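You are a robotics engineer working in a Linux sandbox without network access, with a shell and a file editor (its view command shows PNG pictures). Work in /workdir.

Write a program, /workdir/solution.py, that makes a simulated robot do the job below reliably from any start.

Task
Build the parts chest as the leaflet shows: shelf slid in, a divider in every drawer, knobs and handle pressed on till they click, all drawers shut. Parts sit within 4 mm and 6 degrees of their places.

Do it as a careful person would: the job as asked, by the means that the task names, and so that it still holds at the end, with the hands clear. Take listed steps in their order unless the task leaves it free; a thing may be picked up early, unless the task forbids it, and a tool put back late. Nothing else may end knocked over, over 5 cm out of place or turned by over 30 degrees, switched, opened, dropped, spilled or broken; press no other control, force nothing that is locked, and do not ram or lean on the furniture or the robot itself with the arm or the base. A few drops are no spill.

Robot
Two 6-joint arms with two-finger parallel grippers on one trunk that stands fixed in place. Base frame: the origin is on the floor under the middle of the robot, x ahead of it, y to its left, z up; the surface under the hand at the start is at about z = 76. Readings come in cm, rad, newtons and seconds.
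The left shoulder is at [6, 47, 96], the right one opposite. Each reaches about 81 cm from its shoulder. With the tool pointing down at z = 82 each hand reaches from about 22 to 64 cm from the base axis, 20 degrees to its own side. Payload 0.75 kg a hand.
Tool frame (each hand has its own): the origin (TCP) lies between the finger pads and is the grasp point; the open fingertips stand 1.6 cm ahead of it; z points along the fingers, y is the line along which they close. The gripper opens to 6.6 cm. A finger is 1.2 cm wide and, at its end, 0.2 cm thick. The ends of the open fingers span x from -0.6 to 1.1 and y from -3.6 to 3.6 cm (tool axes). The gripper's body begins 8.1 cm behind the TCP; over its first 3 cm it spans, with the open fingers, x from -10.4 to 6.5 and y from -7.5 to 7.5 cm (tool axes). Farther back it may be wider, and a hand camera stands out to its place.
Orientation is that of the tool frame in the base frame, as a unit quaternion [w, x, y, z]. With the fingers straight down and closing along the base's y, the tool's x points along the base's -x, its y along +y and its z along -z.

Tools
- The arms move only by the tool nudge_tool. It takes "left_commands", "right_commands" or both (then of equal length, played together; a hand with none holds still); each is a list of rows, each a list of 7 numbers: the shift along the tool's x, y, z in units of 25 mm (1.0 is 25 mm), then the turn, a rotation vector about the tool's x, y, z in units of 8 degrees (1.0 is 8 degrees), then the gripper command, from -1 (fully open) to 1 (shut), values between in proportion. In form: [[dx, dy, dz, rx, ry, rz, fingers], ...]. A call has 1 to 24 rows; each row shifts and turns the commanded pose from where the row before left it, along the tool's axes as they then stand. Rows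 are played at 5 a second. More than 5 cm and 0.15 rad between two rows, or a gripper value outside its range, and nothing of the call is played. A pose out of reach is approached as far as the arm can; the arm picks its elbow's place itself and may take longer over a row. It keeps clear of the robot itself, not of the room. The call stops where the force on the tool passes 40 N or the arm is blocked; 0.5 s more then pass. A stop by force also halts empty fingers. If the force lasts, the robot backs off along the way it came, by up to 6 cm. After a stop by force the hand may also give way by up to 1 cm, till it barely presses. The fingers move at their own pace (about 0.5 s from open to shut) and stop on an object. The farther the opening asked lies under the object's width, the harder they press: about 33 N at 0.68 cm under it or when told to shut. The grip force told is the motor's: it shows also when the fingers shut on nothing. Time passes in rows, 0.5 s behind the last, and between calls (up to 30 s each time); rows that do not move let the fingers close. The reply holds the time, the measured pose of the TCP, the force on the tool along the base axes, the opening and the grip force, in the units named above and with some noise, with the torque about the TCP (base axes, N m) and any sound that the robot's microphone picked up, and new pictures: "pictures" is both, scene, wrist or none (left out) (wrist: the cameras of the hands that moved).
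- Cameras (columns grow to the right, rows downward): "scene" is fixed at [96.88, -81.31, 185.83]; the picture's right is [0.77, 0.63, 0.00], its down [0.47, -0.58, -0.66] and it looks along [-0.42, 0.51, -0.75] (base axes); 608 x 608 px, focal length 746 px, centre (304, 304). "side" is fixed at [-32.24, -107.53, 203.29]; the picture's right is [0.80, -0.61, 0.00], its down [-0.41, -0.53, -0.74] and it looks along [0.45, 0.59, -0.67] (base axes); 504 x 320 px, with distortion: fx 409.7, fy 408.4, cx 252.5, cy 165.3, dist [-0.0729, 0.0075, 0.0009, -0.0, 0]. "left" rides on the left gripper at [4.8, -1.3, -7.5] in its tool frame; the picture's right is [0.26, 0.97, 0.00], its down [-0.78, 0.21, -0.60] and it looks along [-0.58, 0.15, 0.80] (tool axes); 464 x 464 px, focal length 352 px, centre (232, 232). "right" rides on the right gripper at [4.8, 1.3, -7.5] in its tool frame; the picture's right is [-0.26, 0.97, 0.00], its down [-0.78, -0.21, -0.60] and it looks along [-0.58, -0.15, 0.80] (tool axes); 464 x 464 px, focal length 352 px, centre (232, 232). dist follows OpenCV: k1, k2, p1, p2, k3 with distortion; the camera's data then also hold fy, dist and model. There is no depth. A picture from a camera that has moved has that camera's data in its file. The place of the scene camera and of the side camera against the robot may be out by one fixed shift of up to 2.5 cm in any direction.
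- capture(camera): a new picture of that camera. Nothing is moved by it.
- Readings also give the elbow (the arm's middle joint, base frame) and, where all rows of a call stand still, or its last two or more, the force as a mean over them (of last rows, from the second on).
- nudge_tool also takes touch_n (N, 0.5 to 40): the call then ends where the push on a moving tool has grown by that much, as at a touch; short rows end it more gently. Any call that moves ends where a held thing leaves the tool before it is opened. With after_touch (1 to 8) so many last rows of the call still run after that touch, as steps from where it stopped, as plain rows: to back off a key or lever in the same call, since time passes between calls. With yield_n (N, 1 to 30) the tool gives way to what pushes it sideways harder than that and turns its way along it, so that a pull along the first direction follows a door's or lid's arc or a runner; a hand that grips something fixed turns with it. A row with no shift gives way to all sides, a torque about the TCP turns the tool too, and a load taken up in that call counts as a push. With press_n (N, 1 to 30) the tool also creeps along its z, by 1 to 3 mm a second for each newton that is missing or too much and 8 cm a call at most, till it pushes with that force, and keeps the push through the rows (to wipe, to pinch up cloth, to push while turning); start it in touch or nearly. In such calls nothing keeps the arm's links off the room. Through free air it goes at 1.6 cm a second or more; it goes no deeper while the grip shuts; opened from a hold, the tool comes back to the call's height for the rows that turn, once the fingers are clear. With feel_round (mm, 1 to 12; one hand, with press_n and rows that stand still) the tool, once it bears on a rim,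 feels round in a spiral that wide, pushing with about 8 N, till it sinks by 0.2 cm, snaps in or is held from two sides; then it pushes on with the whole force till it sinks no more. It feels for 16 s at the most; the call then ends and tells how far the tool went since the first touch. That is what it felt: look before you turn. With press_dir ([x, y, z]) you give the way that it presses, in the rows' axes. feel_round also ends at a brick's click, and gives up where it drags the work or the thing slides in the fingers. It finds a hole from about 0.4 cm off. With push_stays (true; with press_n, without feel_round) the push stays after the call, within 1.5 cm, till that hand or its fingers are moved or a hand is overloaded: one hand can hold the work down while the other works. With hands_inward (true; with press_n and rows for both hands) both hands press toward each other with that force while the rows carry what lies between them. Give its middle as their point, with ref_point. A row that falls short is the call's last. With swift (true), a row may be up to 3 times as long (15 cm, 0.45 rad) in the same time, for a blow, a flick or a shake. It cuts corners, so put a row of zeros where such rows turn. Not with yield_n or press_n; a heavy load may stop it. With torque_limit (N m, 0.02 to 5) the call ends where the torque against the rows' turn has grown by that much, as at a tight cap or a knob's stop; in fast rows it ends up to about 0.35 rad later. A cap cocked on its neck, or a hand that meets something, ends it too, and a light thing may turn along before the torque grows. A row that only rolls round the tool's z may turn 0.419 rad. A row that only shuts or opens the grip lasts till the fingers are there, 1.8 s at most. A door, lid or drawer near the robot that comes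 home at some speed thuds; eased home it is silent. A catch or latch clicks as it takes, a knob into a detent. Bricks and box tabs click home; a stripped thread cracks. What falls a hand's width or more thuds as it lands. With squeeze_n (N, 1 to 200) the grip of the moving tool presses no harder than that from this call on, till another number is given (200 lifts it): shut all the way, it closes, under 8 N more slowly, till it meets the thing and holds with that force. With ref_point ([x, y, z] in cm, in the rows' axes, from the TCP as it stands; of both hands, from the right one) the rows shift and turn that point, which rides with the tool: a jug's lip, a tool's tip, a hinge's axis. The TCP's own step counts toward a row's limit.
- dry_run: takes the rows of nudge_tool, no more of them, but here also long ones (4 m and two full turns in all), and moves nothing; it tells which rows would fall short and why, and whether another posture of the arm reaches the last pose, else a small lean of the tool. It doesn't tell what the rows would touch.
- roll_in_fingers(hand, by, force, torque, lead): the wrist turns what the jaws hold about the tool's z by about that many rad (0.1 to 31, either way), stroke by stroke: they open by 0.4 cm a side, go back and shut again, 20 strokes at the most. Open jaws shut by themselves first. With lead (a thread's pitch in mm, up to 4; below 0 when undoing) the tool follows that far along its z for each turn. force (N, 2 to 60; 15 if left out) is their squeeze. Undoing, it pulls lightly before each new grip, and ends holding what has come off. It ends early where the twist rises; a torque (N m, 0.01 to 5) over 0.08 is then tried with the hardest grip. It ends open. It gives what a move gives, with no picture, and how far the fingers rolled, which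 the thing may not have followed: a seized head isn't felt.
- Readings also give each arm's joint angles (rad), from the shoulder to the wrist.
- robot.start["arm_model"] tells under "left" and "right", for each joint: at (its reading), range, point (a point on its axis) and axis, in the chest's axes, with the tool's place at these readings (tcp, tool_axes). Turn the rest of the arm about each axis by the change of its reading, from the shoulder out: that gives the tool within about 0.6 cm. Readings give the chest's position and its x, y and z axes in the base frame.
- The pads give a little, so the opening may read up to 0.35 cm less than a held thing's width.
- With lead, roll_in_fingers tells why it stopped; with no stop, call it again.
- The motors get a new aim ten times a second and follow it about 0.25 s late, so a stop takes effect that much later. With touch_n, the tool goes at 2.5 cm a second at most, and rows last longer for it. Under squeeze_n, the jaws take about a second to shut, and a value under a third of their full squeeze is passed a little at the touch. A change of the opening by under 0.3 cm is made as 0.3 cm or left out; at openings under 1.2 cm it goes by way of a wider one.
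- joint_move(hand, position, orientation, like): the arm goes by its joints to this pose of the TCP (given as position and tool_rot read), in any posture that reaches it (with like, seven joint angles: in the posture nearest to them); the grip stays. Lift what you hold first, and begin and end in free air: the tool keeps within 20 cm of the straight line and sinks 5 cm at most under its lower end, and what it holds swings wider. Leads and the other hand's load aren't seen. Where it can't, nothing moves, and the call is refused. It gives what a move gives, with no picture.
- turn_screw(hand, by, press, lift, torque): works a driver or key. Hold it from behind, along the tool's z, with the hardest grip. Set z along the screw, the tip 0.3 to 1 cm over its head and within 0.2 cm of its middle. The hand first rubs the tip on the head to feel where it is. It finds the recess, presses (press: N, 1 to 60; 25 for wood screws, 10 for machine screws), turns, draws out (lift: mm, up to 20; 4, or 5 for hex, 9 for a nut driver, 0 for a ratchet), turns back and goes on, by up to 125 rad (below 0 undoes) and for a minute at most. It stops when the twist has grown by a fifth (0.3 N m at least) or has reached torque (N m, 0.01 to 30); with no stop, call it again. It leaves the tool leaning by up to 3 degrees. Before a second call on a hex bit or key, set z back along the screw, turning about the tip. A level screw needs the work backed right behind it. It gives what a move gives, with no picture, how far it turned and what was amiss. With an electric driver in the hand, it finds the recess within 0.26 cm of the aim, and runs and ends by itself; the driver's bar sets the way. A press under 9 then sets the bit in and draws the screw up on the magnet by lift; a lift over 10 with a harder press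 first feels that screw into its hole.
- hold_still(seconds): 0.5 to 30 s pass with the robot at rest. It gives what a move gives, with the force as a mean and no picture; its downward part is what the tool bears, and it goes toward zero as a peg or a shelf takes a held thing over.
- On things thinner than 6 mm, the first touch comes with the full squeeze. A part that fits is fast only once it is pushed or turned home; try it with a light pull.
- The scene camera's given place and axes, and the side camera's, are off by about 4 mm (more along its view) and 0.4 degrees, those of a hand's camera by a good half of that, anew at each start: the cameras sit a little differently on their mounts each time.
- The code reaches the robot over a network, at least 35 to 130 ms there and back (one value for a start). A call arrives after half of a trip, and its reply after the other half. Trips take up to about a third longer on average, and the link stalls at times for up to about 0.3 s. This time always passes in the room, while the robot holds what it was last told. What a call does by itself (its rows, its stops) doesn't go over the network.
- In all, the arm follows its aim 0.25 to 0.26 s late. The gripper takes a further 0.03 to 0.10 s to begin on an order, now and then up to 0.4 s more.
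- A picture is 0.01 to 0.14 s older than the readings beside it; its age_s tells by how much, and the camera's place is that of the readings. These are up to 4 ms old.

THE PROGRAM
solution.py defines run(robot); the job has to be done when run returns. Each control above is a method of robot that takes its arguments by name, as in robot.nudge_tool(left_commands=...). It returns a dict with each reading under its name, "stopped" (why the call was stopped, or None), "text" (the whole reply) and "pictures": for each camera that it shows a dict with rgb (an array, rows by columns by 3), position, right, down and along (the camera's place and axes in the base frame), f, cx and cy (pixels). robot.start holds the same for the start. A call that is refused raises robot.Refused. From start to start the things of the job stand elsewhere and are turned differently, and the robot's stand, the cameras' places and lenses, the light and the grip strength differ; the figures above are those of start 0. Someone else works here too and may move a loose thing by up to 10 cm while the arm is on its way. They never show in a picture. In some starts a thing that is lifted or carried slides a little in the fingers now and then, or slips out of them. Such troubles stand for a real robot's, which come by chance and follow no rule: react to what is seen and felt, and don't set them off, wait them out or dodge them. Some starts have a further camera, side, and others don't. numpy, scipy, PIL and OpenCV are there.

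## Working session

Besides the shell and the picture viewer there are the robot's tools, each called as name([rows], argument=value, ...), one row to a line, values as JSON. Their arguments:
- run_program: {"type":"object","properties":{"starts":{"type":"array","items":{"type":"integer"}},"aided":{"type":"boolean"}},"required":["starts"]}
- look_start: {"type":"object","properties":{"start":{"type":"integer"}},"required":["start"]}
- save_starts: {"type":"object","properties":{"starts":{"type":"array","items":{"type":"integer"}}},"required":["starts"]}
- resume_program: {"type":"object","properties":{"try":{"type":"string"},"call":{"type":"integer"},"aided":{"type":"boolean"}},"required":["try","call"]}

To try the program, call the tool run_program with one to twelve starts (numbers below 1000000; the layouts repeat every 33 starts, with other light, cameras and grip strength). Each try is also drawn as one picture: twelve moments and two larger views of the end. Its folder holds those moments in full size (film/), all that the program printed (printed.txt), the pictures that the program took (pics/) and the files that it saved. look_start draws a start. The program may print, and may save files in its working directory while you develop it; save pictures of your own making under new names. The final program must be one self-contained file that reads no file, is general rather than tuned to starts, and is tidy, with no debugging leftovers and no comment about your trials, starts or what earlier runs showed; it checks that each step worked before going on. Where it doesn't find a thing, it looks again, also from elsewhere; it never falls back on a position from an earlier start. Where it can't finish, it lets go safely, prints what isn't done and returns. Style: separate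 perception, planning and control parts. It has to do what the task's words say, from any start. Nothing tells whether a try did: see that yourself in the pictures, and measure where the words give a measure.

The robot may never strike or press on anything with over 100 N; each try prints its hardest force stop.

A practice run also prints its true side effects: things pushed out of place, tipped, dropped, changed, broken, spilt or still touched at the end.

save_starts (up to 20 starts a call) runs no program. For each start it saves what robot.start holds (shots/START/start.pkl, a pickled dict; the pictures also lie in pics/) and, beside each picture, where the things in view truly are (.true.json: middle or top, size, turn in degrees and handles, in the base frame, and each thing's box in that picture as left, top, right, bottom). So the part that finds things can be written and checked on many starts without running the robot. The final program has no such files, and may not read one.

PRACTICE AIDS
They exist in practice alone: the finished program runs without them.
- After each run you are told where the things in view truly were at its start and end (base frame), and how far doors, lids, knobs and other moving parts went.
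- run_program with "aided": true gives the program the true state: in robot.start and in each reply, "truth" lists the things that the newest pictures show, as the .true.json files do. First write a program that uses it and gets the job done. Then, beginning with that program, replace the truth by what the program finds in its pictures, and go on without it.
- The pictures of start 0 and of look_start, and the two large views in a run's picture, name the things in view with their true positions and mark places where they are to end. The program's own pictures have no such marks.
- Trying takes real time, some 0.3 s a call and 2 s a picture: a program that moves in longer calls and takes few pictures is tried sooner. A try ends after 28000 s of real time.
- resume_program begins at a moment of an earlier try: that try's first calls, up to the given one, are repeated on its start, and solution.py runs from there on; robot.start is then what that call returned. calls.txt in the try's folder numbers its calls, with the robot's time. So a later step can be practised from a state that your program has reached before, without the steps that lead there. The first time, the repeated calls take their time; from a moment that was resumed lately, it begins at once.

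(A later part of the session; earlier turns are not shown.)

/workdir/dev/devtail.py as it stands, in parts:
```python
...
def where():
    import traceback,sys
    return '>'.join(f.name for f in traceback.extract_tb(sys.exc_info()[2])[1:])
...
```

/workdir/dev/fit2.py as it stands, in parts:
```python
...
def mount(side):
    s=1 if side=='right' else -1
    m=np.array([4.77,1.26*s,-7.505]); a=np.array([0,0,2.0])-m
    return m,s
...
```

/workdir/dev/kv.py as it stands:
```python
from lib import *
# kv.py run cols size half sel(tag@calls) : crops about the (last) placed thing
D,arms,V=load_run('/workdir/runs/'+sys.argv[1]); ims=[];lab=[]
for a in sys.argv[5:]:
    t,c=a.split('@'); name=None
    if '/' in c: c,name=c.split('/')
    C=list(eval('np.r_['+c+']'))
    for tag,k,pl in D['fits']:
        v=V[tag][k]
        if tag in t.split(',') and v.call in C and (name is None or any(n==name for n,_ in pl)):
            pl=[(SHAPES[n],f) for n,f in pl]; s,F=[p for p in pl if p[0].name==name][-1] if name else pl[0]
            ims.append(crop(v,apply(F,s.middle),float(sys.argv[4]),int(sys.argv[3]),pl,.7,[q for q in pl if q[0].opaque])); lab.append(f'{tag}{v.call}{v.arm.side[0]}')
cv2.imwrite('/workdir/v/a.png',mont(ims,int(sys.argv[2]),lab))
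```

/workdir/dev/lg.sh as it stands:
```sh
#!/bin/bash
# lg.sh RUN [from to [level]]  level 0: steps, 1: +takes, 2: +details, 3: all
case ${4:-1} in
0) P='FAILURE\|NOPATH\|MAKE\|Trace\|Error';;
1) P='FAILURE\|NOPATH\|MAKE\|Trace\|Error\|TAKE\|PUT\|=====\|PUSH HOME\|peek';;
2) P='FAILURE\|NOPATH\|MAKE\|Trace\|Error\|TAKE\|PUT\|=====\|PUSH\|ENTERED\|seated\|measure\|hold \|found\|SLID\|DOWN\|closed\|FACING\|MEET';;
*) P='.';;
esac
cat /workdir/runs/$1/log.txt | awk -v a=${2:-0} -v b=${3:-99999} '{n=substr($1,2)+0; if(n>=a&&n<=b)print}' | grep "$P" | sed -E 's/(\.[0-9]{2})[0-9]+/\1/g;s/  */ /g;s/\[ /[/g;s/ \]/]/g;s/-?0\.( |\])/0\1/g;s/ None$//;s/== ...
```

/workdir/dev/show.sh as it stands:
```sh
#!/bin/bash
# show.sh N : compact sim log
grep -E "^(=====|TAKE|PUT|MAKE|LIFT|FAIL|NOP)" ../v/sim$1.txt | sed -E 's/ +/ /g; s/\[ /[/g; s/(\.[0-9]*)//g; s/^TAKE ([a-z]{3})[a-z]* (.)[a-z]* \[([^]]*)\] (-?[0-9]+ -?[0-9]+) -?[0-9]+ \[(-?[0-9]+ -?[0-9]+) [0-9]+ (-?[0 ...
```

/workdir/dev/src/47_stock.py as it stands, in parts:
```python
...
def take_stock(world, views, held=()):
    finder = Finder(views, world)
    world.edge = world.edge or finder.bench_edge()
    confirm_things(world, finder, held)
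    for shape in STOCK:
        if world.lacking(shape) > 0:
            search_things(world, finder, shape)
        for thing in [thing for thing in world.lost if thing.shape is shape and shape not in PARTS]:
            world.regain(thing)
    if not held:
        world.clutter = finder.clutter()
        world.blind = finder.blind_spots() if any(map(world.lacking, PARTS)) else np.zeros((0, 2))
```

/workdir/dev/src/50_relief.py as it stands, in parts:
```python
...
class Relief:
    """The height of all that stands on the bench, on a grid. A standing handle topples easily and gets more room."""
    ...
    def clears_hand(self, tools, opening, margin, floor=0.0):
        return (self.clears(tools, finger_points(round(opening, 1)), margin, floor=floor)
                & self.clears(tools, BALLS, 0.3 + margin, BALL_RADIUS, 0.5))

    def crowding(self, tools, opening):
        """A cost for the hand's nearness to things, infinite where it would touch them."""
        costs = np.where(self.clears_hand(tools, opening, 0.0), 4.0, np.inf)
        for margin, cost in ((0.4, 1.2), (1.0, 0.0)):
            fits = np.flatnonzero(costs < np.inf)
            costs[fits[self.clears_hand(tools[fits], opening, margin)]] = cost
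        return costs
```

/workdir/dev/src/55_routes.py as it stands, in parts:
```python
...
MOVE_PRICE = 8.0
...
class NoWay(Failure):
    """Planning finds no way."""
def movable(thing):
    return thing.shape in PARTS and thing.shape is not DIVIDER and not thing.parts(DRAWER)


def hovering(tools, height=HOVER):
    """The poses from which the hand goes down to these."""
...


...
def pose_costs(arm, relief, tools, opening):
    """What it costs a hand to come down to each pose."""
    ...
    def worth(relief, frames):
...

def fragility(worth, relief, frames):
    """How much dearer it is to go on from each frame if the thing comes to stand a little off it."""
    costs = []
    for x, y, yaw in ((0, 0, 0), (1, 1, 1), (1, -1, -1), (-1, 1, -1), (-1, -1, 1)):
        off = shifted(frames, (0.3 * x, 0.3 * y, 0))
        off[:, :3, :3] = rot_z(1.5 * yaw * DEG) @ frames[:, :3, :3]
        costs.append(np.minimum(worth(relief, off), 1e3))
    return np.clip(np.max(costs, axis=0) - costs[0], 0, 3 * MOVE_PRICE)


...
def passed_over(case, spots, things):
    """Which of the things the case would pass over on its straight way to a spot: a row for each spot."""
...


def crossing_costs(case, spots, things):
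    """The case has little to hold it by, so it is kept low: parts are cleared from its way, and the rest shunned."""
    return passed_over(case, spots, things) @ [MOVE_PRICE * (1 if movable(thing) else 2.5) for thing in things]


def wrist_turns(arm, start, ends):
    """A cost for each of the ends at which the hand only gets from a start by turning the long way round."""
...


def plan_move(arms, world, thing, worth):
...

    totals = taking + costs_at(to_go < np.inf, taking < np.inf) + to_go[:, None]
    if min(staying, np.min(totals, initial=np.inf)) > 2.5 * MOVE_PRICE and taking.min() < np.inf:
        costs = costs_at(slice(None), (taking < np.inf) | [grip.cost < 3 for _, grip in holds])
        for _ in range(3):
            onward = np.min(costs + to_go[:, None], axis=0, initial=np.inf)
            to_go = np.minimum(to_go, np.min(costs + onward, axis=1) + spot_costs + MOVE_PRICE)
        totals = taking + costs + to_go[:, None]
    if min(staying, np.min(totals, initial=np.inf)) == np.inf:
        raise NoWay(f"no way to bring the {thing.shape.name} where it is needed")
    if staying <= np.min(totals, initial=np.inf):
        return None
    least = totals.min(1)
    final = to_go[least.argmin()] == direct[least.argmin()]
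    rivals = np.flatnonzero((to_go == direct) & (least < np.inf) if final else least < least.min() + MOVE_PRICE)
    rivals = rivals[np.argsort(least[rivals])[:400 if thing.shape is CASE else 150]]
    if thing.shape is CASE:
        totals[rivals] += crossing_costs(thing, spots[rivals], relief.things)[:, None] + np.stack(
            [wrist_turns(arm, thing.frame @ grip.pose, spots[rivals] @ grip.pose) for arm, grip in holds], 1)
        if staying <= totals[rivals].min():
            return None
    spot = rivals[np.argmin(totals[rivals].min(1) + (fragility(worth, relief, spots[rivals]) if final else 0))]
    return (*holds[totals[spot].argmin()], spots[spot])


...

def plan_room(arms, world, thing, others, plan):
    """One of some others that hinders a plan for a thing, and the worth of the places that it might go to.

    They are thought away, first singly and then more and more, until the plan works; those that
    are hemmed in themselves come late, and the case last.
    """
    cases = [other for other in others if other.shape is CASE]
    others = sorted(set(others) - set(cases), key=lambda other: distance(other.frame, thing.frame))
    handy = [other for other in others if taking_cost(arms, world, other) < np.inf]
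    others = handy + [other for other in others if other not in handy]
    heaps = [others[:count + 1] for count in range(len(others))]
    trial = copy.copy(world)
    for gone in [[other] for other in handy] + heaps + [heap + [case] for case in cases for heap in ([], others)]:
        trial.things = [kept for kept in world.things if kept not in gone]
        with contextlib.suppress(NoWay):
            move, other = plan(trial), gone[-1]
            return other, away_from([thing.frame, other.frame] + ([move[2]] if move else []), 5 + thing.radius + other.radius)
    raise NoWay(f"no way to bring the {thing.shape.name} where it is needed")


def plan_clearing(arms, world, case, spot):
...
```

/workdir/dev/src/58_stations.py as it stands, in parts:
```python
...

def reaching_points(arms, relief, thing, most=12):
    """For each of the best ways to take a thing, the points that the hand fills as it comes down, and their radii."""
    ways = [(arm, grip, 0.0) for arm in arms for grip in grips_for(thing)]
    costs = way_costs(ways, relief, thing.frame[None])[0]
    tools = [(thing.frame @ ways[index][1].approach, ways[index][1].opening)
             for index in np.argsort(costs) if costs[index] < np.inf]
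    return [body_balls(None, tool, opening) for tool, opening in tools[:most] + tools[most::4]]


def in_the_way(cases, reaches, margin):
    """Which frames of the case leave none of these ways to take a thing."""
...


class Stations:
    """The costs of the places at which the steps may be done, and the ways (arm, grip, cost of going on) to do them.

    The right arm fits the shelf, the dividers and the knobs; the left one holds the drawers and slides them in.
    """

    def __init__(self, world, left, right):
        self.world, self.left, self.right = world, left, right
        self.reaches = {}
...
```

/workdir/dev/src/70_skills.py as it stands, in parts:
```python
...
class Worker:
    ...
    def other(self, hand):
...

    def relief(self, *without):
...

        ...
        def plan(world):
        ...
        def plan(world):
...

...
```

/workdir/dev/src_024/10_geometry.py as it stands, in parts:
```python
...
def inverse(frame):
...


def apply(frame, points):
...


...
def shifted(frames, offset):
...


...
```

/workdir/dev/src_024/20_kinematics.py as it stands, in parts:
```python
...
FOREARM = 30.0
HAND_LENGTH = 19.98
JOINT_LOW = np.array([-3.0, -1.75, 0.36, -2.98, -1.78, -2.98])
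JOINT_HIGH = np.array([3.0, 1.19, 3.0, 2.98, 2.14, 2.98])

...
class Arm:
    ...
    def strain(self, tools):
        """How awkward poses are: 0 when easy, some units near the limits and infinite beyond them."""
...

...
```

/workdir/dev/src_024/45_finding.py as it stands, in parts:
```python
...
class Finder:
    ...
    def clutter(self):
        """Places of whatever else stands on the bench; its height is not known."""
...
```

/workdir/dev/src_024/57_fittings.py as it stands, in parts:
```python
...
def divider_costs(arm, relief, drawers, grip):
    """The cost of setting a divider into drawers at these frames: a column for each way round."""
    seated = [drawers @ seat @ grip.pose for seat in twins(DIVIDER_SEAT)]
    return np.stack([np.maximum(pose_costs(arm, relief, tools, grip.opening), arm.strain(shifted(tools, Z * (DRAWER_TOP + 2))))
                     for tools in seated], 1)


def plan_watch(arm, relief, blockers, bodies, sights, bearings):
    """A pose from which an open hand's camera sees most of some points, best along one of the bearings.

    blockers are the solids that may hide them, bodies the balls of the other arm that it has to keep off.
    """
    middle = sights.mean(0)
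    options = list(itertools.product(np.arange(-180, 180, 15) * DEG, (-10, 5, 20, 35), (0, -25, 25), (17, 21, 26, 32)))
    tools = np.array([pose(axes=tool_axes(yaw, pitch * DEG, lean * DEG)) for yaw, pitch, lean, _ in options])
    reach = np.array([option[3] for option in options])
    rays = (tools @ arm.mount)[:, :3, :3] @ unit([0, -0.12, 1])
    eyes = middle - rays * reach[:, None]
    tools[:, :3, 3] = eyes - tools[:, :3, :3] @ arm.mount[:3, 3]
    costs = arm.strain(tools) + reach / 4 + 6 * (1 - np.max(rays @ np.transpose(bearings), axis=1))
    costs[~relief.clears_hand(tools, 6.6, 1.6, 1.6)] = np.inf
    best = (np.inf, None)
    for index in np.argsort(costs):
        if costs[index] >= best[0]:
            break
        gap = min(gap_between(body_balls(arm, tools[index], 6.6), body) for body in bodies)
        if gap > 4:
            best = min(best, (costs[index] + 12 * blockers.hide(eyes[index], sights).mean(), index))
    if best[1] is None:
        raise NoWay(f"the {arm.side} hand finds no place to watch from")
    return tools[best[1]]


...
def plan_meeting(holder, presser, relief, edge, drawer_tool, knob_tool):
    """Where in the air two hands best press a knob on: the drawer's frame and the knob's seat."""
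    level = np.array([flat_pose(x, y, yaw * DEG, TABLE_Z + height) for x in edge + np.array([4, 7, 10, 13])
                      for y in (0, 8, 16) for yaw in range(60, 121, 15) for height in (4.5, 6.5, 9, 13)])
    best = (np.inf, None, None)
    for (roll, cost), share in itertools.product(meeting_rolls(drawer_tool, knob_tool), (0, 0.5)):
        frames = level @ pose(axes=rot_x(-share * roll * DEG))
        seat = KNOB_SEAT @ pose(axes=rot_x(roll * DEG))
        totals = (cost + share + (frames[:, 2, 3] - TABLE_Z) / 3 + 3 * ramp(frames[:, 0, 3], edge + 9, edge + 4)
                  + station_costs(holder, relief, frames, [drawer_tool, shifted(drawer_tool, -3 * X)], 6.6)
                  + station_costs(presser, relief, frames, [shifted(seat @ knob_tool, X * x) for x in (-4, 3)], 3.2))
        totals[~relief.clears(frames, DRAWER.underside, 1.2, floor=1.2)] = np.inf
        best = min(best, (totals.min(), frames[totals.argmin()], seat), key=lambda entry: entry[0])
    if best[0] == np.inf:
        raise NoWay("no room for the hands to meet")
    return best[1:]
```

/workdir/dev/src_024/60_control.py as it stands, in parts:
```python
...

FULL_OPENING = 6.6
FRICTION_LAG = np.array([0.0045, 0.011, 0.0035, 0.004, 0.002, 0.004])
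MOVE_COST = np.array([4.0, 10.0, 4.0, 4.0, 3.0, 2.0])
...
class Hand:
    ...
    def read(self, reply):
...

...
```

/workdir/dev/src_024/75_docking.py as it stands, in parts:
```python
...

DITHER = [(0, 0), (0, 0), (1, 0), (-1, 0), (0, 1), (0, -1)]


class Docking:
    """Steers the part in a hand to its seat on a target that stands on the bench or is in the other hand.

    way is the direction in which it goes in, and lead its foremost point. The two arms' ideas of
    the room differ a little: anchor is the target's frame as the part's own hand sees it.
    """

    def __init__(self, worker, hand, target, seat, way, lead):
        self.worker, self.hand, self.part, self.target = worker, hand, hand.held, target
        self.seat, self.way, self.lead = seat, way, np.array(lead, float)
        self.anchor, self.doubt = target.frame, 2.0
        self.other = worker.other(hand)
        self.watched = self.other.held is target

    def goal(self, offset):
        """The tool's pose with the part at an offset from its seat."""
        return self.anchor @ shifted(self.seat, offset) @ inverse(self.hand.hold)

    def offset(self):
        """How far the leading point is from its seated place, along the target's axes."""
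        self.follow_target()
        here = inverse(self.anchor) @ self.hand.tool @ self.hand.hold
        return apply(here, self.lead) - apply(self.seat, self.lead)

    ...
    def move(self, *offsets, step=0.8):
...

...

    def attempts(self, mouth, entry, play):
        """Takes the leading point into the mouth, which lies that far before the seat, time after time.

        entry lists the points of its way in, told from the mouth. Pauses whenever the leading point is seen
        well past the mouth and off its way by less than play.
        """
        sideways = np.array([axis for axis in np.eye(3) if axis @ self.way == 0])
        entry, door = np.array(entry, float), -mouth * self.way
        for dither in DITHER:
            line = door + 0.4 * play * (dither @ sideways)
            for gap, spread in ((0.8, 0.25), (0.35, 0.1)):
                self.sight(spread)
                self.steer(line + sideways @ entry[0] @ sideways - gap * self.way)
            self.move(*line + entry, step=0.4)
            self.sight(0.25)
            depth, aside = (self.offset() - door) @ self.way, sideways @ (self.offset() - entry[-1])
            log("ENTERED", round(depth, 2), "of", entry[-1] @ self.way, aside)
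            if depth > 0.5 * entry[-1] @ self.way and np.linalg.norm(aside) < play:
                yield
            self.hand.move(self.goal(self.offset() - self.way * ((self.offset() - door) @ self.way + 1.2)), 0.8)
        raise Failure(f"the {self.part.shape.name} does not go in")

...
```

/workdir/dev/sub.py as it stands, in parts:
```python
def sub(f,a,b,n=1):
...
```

View /workdir/v/a.png

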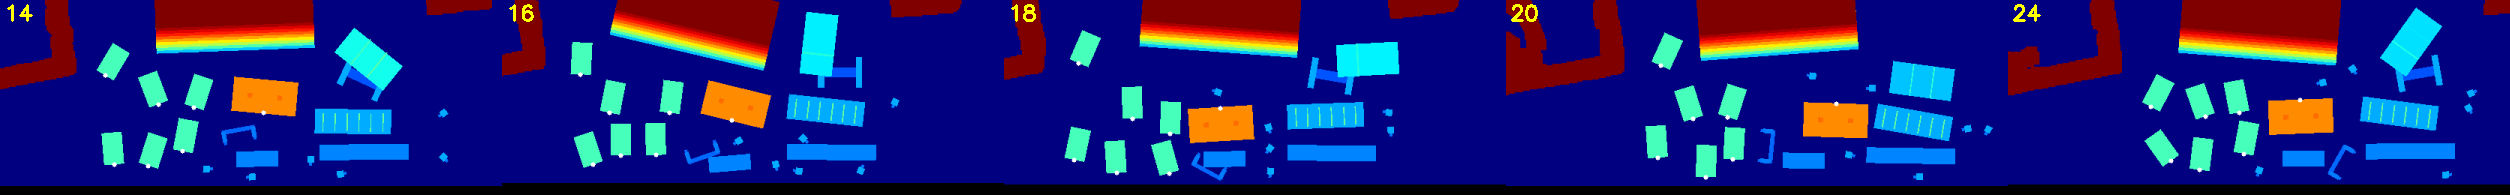

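```bash
cd /workdir/dev; cat > /tmp/ed.py <<'E'
from sub import sub
sub('src/55_routes.py','''    return passed_over(case, spots, things) @ [MOVE_PRICE * (1 if movable(thing) else 2.5) for thing in things]
''','''    passed = passed_over(case, spots, things)
    fixed = passed[:, [not movable(thing) for thing in things]].sum(1)
    return np.where(fixed < 2, MOVE_PRICE * (passed.sum(1) + 1.5 * fixed), np.inf)
''')
sub('src/55_routes.py','''    if min(staying, np.min(totals, initial=np.inf)) == np.inf:
        raise NoWay(f"no way to bring the {thing.shape.name} where it is needed")
    if staying <= np.min(totals, initial=np.inf):
        return None
    least = totals.min(1)
    final = to_go[least.argmin()] == direct[least.argmin()]
    rivals = np.flatnonzero((to_go == direct) & (least < np.inf) if final else least < least.min() + MOVE_PRICE)
    rivals = rivals[np.argsort(least[rivals])[:400 if thing.shape is CASE else 150]]
    if thing.shape is CASE:
        totals[rivals] += crossing_costs(thing, spots[rivals], relief.things)[:, None] + np.stack(
            [wrist_turns(arm, thing.frame @ grip.pose, spots[rivals] @ grip.pose) for arm, grip in holds], 1)
        if staying <= totals[rivals].min():
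            return None
    spot = rivals[np.argmin(totals[rivals].min(1) + (fragility(worth, relief, spots[rivals]) if final else 0))]
    return (*holds[totals[spot].argmin()], spots[spot])
''','''    least = np.min(totals, axis=1, initial=np.inf)
    if np.any(least < staying):
        final = to_go[least.argmin()] == direct[least.argmin()]
        rivals = np.flatnonzero((to_go == direct) & (least < staying) if final else least < least.min() + MOVE_PRICE)
        rivals = rivals[np.argsort(least[rivals])[:400 if thing.shape is CASE else 150]]
        spots, totals = spots[rivals], totals[rivals]
        if final:
            totals += fragility(worth, relief, spots)[:, None]
        if thing.shape is CASE:
            totals += crossing_costs(thing, spots, relief.things)[:, None]
            totals += np.stack([wrist_turns(arm, thing.frame @ grip.pose, spots @ grip.pose) for arm, grip in holds], 1)
        spot, hold = np.unravel_index(totals.argmin(), totals.shape)
        log("plan", thing.shape.name, round(staying, 1), round(least.min(), 1), round(totals.min(), 1), final, len(rivals))
        if totals[spot, hold] < staying:
            return (*holds[hold], spots[spot])
    if staying == np.inf:
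        raise NoWay(f"no way to bring the {thing.shape.name} where it is needed")
    return None
''')
sub('src/57_fittings.py','''    return np.stack([np.maximum(pose_costs(arm, relief, tools, grip.opening), arm.strain(shifted(tools, Z * (DRAWER_TOP + 2))))
                     for tools in seated], 1)''','''    return np.stack([np.maximum(pose_costs(arm, relief, tools, grip.opening), arm.strain(shifted(tools, Z * (DRAWER_TOP + 2))))
                     + relief.crowding(hovering(tools), FULL_OPENING) / 2 for tools in seated], 1)''')
sub('src/60_control.py','FULL_OPENING = 6.6\n','')
sub('src/20_kinematics.py','HAND_LENGTH = 19.98\n','HAND_LENGTH = 19.98\nFULL_OPENING = 6.6\n')
sub('src/57_fittings.py','relief.clears_hand(tools, 6.6,','relief.clears_hand(tools, FULL_OPENING,')
sub('src/57_fittings.py','tools[index], 6.6)','tools[index], FULL_OPENING)')
sub('src/57_fittings.py','-3 * X)], 6.6)','-3 * X)], FULL_OPENING)')
E
PYTHONPATH=. python3 /tmp/ed.py && (time ./simall.sh 14,20 16,18) 2>&1; grep "plan case" ../v/sim14.txt | head; ./show.sh 18 | grep cas | cut -c1-600
```

```text
14 she1 dra27 div6 kno7 han3 cas1 40s 765 ok room1 way0 lifts 2  
20 cas3 she1 dra25 div6 kno8 han2 38s 759 ok room2 way1 lifts 7!,2,2  
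16 cas2 she2 kno9 dra24 div6 han1 50s 759 ok room1 way0 lifts 2,2  
18 kno12 cas4 she1 dra25 div6 han1 87s 809 ok room4 way0 lifts 7!,2,10!,2  

real	2m18.188s
user	3m33.900s
sys	0m1.009s
plan case inf 31.9 32.0 True 6
plan case inf 19.9 20.0 True 6
=she MAKE ROOM for case knob Tkno-r(300 25)@43 -6,143 >37 -22,0 MAKE ROOM for case knob Tkno-r(180 40)@49 -6,-162 >57 -36,-120 Tcas-r(247 35)@50 6,-176 >49 -6,90 LIFT 6 over 1 n17 Tcas-l(247 35)@49 -5,90 >51 4,15 LIFT 1 over 0 n14 Tshe-r(0 25)@68 -33,2 
=kno Tdra-l(0 25)@44 -5,-30 >53 32,60 MAKE ROOM for knob case Tcas-l(0 20)@52 4,15 >61 26,-30 LIFT 9 over 1 n13 Tkno-l(270 40)@59 7,71 >39 -4,0 Tdra-l(-90 0)@53 31,60 >49 10,180 Tkno-r(0 22)@40 -4,0 Tdra-l(180 42)@49 10,-179 >57 52,120 
=dra Tcas-l(315 35)@61 26,-29 >59 10,0 LIFT 1 over 0 n5 
```

```bash
cd /workdir/dev; cat > /tmp/ed.py <<'E'
from sub import sub
s=open('src/58_stations.py').read()
a,b=s.index('def reaching_points'),s.index('class Stations')
block=s[a:b]; open('src/58_stations.py','w').write(s[:a]+s[b:])
sub('src/55_routes.py','def plan_room(',block+'def plan_room(')
sub('src/55_routes.py','''            move, other = plan(trial), gone[-1]
''','''            move, other = plan(trial), gone[-1]
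            reaches = reaching_points(arms, Relief(trial, thing), thing) if other.shape is CASE else []
            if reaches and in_the_way(other.frame[None], reaches, 0.7)[0]:
                return other, lambda relief, frames: np.where(in_the_way(frames, reaches, 2.0), np.inf, 0.0)
''')
sub('src/55_routes.py','''def fragility(worth, relief, frames):
    """How much dearer it is to go on from each frame if the thing comes to stand a little off it."""''','''def fragility(worth, relief, frames):
    """How much dearer it is to go on from each frame, whose worth is finite, if the thing comes to stand a little off it."""''')
sub('src/55_routes.py','''        costs.append(np.minimum(worth(relief, off), 1e3))
    return np.clip(np.max(costs, axis=0) - costs[0], 0, 3 * MOVE_PRICE)''','''        costs.append(worth(relief, off))
    return np.max(costs, axis=0) - costs[0]''')
sub('src/55_routes.py','''            totals += fragility(worth, relief, spots)[:, None]''','''            totals += np.minimum(fragility(worth, relief, spots), np.inf if thing.shape is CASE else 3 * MOVE_PRICE)[:, None]''')
# touch tells depth
sub('src/75_docking.py','''    the room differ a little: anchor is the target's frame as the part's own hand sees it.
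''','''    the room differ a little: anchor is the target's frame as the part's own hand sees it.
    skew is how much farther along the camera's line of sight the part has been felt to be than it looks.
''')
sub('src/75_docking.py','self.anchor, self.doubt = target.frame, 2.0','self.anchor, self.doubt, self.skew = target.frame, 2.0, 0 * Z')
sub('src/75_docking.py','shifted(self.seat, offset) @ inverse','shifted(self.seat, offset - self.skew) @ inverse')
sub('src/75_docking.py','return apply(here, self.lead) - apply(self.seat, self.lead)','return apply(here, self.lead) - apply(self.seat, self.lead) + self.skew')
sub('src/75_docking.py','''                yield
            self.hand.move(''','''                yield
            elif self.part.shape is KNOB:
                self.feel_depth(RIM_DEPTH - depth)
            self.hand.move(''')
sub('src/75_docking.py','''    def attempts(self''','''    def feel_depth(self, error):
        """Only one camera sees a knob, and judges its distance poorly: a pin that bears on the rim tells it better."""
        eye = apply(inverse(self.anchor) @ self.hand.tool, self.hand.arm.mount[:3, 3])
        ray = apply(self.seat, self.lead) + self.offset() - eye
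        self.skew = self.skew + ray * np.clip(error, -0.15, 0.4) / (ray @ self.way)
        log("skew", self.skew)

    def attempts(self''')
sub('src/75_docking.py','''DITHER = [(0, 0), (0, 0), (1, 0), (-1, 0), (0, 1), (0, -1)]
''','''DITHER = [(0, 0), (0, 0), (0, 0), (1, 0), (-1, 0), (0, 1), (0, -1)]
RIM_DEPTH = 0.1
''')
# clutter only shrinks
sub('src/47_stock.py','''        world.clutter = finder.clutter()
''','''        world.clutter = finder.clutter(world.clutter if world.mapped else None)
''') if 0 else None
E
PYTHONPATH=. python3 /tmp/ed.py; W=150 ./lg.sh 024_start50 1490 1580 3 | grep -v "sag\|steer\|trust" | cut -c1-120 | head -44
```

```text
1492 = pushing a drawer home cpu100 w1548
1492 PUSH HOME drawer left 0 36 0.0 0.0
1494 measure case [54.52 5.52 75.75 -1.49 0.7] [0 -0.12 0.03 -0.01 0 0.14] 0.93 140
1494 seated drawer [-2.58 0 0 0 0 -0.38] 0.86 92 [-2.6 0.05 0.09]
1498 pushed [0.5 -0.17 -0.08 -0.03 0.7 0.21]
1499 PUSH HOME drawer left 0 36 0.0 0.0
1500 measure case [54.51 5.54 75.73 -1.63 0.61] [-0.01 0.02 0.01 -0.01 0.14 -0.13] 0.96 140
1500 seated drawer [-0.08 0.07 0.12 0 0 -0.01] 0.85 67 [0.1 0.1 0.09]
1500 = fitting a drawer cpu100 w1557
1500 TAKE drawer left [-2.3 0 1.4] 180 -20 0.0 [46.06 19.96 76. -149.7 0]
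1504 measure drawer [46.32 20.18 75.82 -149.35 0.12] [-0.33 -0.06 -0.18 0.07 -0.1 0.35] 0.91 92
1508 measure drawer [46.3 20.19 75.87 -149.1 0.24] [0.01 -0.02 -0.13 -0.03 -0.24 0.25] 0.92 85
1509 at grip [-0.03 -0.12 -0.02 0.18 -0.08 0.1]
1510 closed 5.09
1513 hold drawer [0.07 -0.03 -0.1 -0.38 -0.07 -0.49] 0.83 87 1
1520 sighting drawer left [-0.1 -0.12 -0.08 -1.98 2.05 -0.52] 0.79 86
1520 sighting case left [0 0 0 0 0 0] 0.0 0
1520 FAILURE the case is not seen where it was fit_drawer>slide_in>enter>attempts>sight cpu102 w1578
1522 PUT drawer [48.25 22. 76. 0 0]
1526 hold drawer [0 0 -0.01 -0.06 1.78 0.02] 0.82 84 1
1530 measure drawer [48.53 21.96 75.96 0 0.08] [0.01 0 -0.04 -0.03 -0.07 -0.04] 0.84 91
1552 confirm leaflet [0 -0.02 0 0 0 0] 0.93 89
1552 confirm case [0.11 0.08 0 0 0 0.13] 0.8 548
1552 confirm long strip [-0.54 -0.02 0 0 0 -2.54] 0.97 188
1552 confirm rack [0.02 -0.03 0 0 0 0.15] 0.94 273
1552 confirm short strip [-0.03 0.04 0 0 0 -0.02] 0.99 129
1552 confirm drawer [0.1 0.06 0 0 0 0.23] 0.9 366
1552 confirm rest [-0.06 0 0 0 0 -0.05] 0.92 146
1552 confirm handle [0 0.03 0.02 -0.49 0 0.03] 0.92 75
1554 = fitting a drawer cpu104 w1632
1554 TAKE drawer left [-2.6 0 1.4] 0 25 0.0 [48.62 22.02 76. 0.23 0]
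1555 measure drawer [48.47 21.9 75.86 -0.24 0.39] [-0.15 -0.13 -0.14 -0.19 0.34 -0.47] 0.91 142
1558 measure drawer [48.48 21.92 75.84 -0.25 0.31] [0.01 0.02 -0.16 -0.03 0.31 -0.02] 0.88 139
1560 at grip [0.04 0.06 0.07 -0.12 -0.09 -0.02]
1561 closed 5.09
1563 hold drawer [-0.04 0.02 -0.03 0.63 1.38 0] 0.83 129 1
1567 sighting drawer left [0.01 -0.04 0.03 -0.6 -0.31 -0.23] 0.83 129
1567 sighting case left [-0.16 -0.2 0.09 -0.46 0.08 -0.35] 0.92 57
1567 SIGHT drawer lead [-9.83 0.36 0.08] rot [0.22 -0.41 0.21] ERR [-0.14 -0.02 -0.04]
1575 sighting drawer left [0.01 0.01 -0.01 0.04 0.01 0.1] 0.82 129
1575 sighting case left [0.07 0.05 -0.01 0.01 -0.05 -0.18] 0.93 46
1575 SIGHT drawer lead [-9.39 -0.08 0.27] rot [-0.09 -0.05 0] ERR [-0.09 -0.03 -0.03]
```

```bash
cd /workdir/dev; W=150 ./lg.sh 024_start44 1385 1470 3 | grep -v "sag\|steer\|trust\|confirm" | cut -c1-120 | tail -32 | head -26; python3 kv.py 024_start50 3 420 9 s@1500:1521/case; cp ../v/a.png ../v/k1.png;  python3 kv.py 024_start44 3 420 9 s@1398:1413/case; python3 -c "
import cv2,numpy as np
a,b=cv2.imread('../v/k1.png'),cv2.imread('../v/a.png'); cv2.imwrite('../v/a.png',np.vstack([a[-420:],b[-420:]]))"
```

```text
1391 pushed [0.63 -0.19 -0.01 -0.08 0.45 0.33]
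1392 PUSH HOME drawer left 0 36 0.0 0.03
1393 measure case [52.04 4.55 76.01 3.34 0.14] [0.01 0 0.01 0.06 -0.2 0.06] 0.92 139
1393 seated drawer [-0.06 0.07 0.13 0 0 -0.09] 0.87 67 [0.11 0.09 0.09]
1393 = fitting a drawer cpu88 w1362
1393 TAKE drawer left [-2.3 0 2.4] 180 0 0.0 [51.85 26.01 76. 59.93 0]
1397 measure drawer [51.89 26.01 76.02 59.73 0.05] [0.02 -0.04 0.02 -0.02 0.05 -0.2] 0.88 83
1399 measure drawer [51.88 26.03 76.06 59.94 0.03] [0.02 0.02 0.06 -0.01 0.03 0.21] 0.88 79
1403 at grip [-0.09 0.16 -0.05 -0.24 0.03 0.17]
1404 closed 5.1
1407 hold drawer [0.03 0.03 -0.02 -0.87 0.11 0.84] 0.92 79 1
1412 sighting drawer left [0.01 -0.01 0.1 0.18 0.17 -0.02] 0.9 78
1412 sighting case left [0 0 0 0 0 0] 0.0 0
1412 FAILURE the case is not seen where it was fit_drawer>slide_in>enter>attempts>sight cpu89 w1378
1414 PUT drawer [43.9 20 76. 0 0]
1418 hold drawer [0.01 -0.01 0.09 0.22 0.1 -0.08] 0.93 78 1
1422 measure drawer [43.95 19.83 76.08 -0.33 0.1] [0 0 0.08 -0.03 0.09 -0.36] 0.92 80
1445 = fitting a drawer cpu91 w1427
1445 TAKE drawer left [-2.6 0 1.4] 0 25 0.0 [43.97 19.85 76. 0.38 0]
1446 measure drawer [43.89 19.77 76.11 -0.13 0.2] [-0.08 -0.08 0.11 -0.14 -0.14 -0.52] 0.92 138
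1448 measure drawer [43.92 19.76 76.11 -0.16 0.19] [0.02 -0.01 0.11 -0.06 -0.18 -0.03] 0.88 141
1452 at grip [0.06 0.09 0.04 0.04 0.07 0.18]
1453 closed 5.08
1455 hold drawer [0.09 -0.04 -0.09 0.08 0.62 -0.5] 0.84 126 1
1460 sighting drawer left [0.06 -0.02 0.07 -0.31 -1.06 -0.2] 0.82 126
1460 sighting case left [0.38 0.03 -0.1 0.27 -0.17 -0.29] 0.94 45
```

View /workdir/v/a.png

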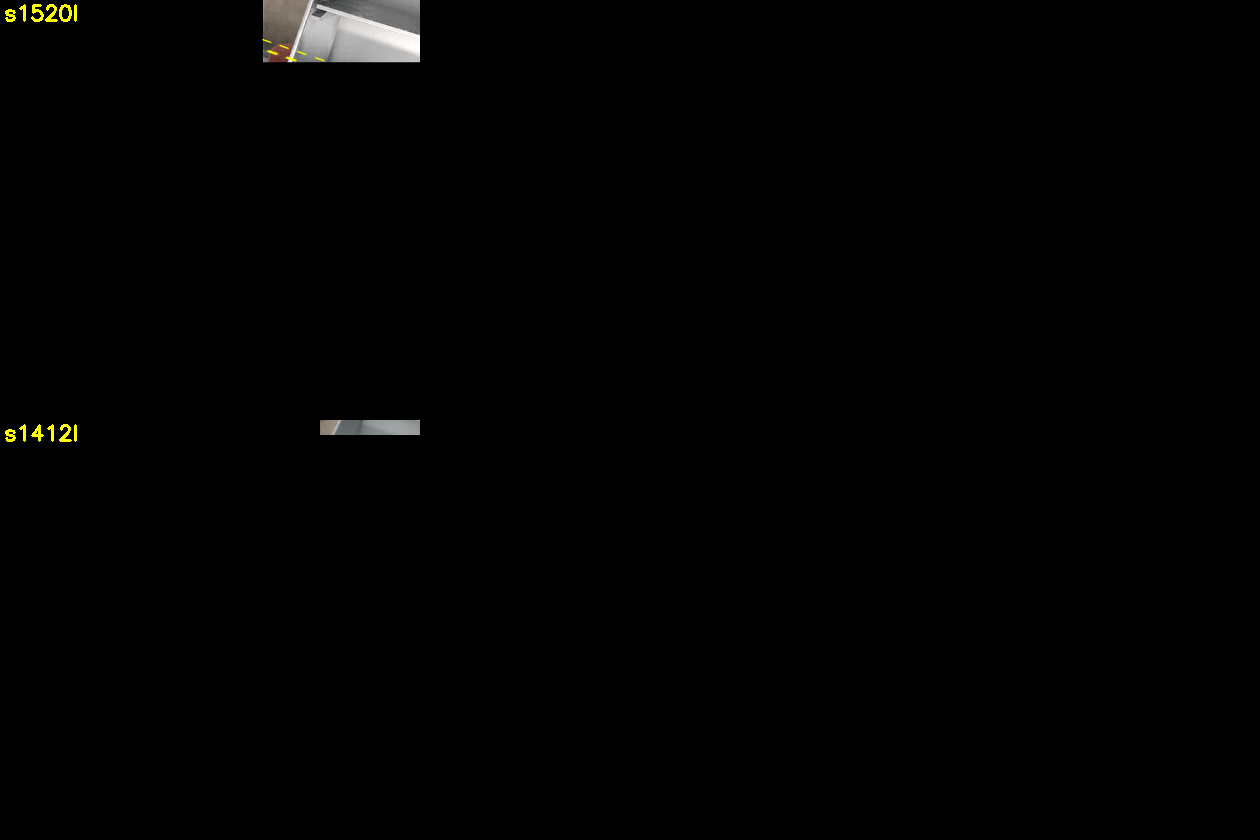

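```bash
cd /workdir/dev; wc -l src/*
```

```text
    17 src/00_head.py
   115 src/10_geometry.py
   126 src/20_kinematics.py
   185 src/25_shapes.py
   194 src/30_views.py
   201 src/40_edges.py
   267 src/45_finding.py
   128 src/47_stock.py
    50 src/48_closeup.py
    70 src/50_relief.py
    91 src/52_grips.py
   357 src/55_routes.py
   129 src/57_fittings.py
   110 src/58_stations.py
   206 src/60_control.py
   332 src/70_skills.py
   153 src/75_docking.py
   272 src/80_job.py
  3003 total
```

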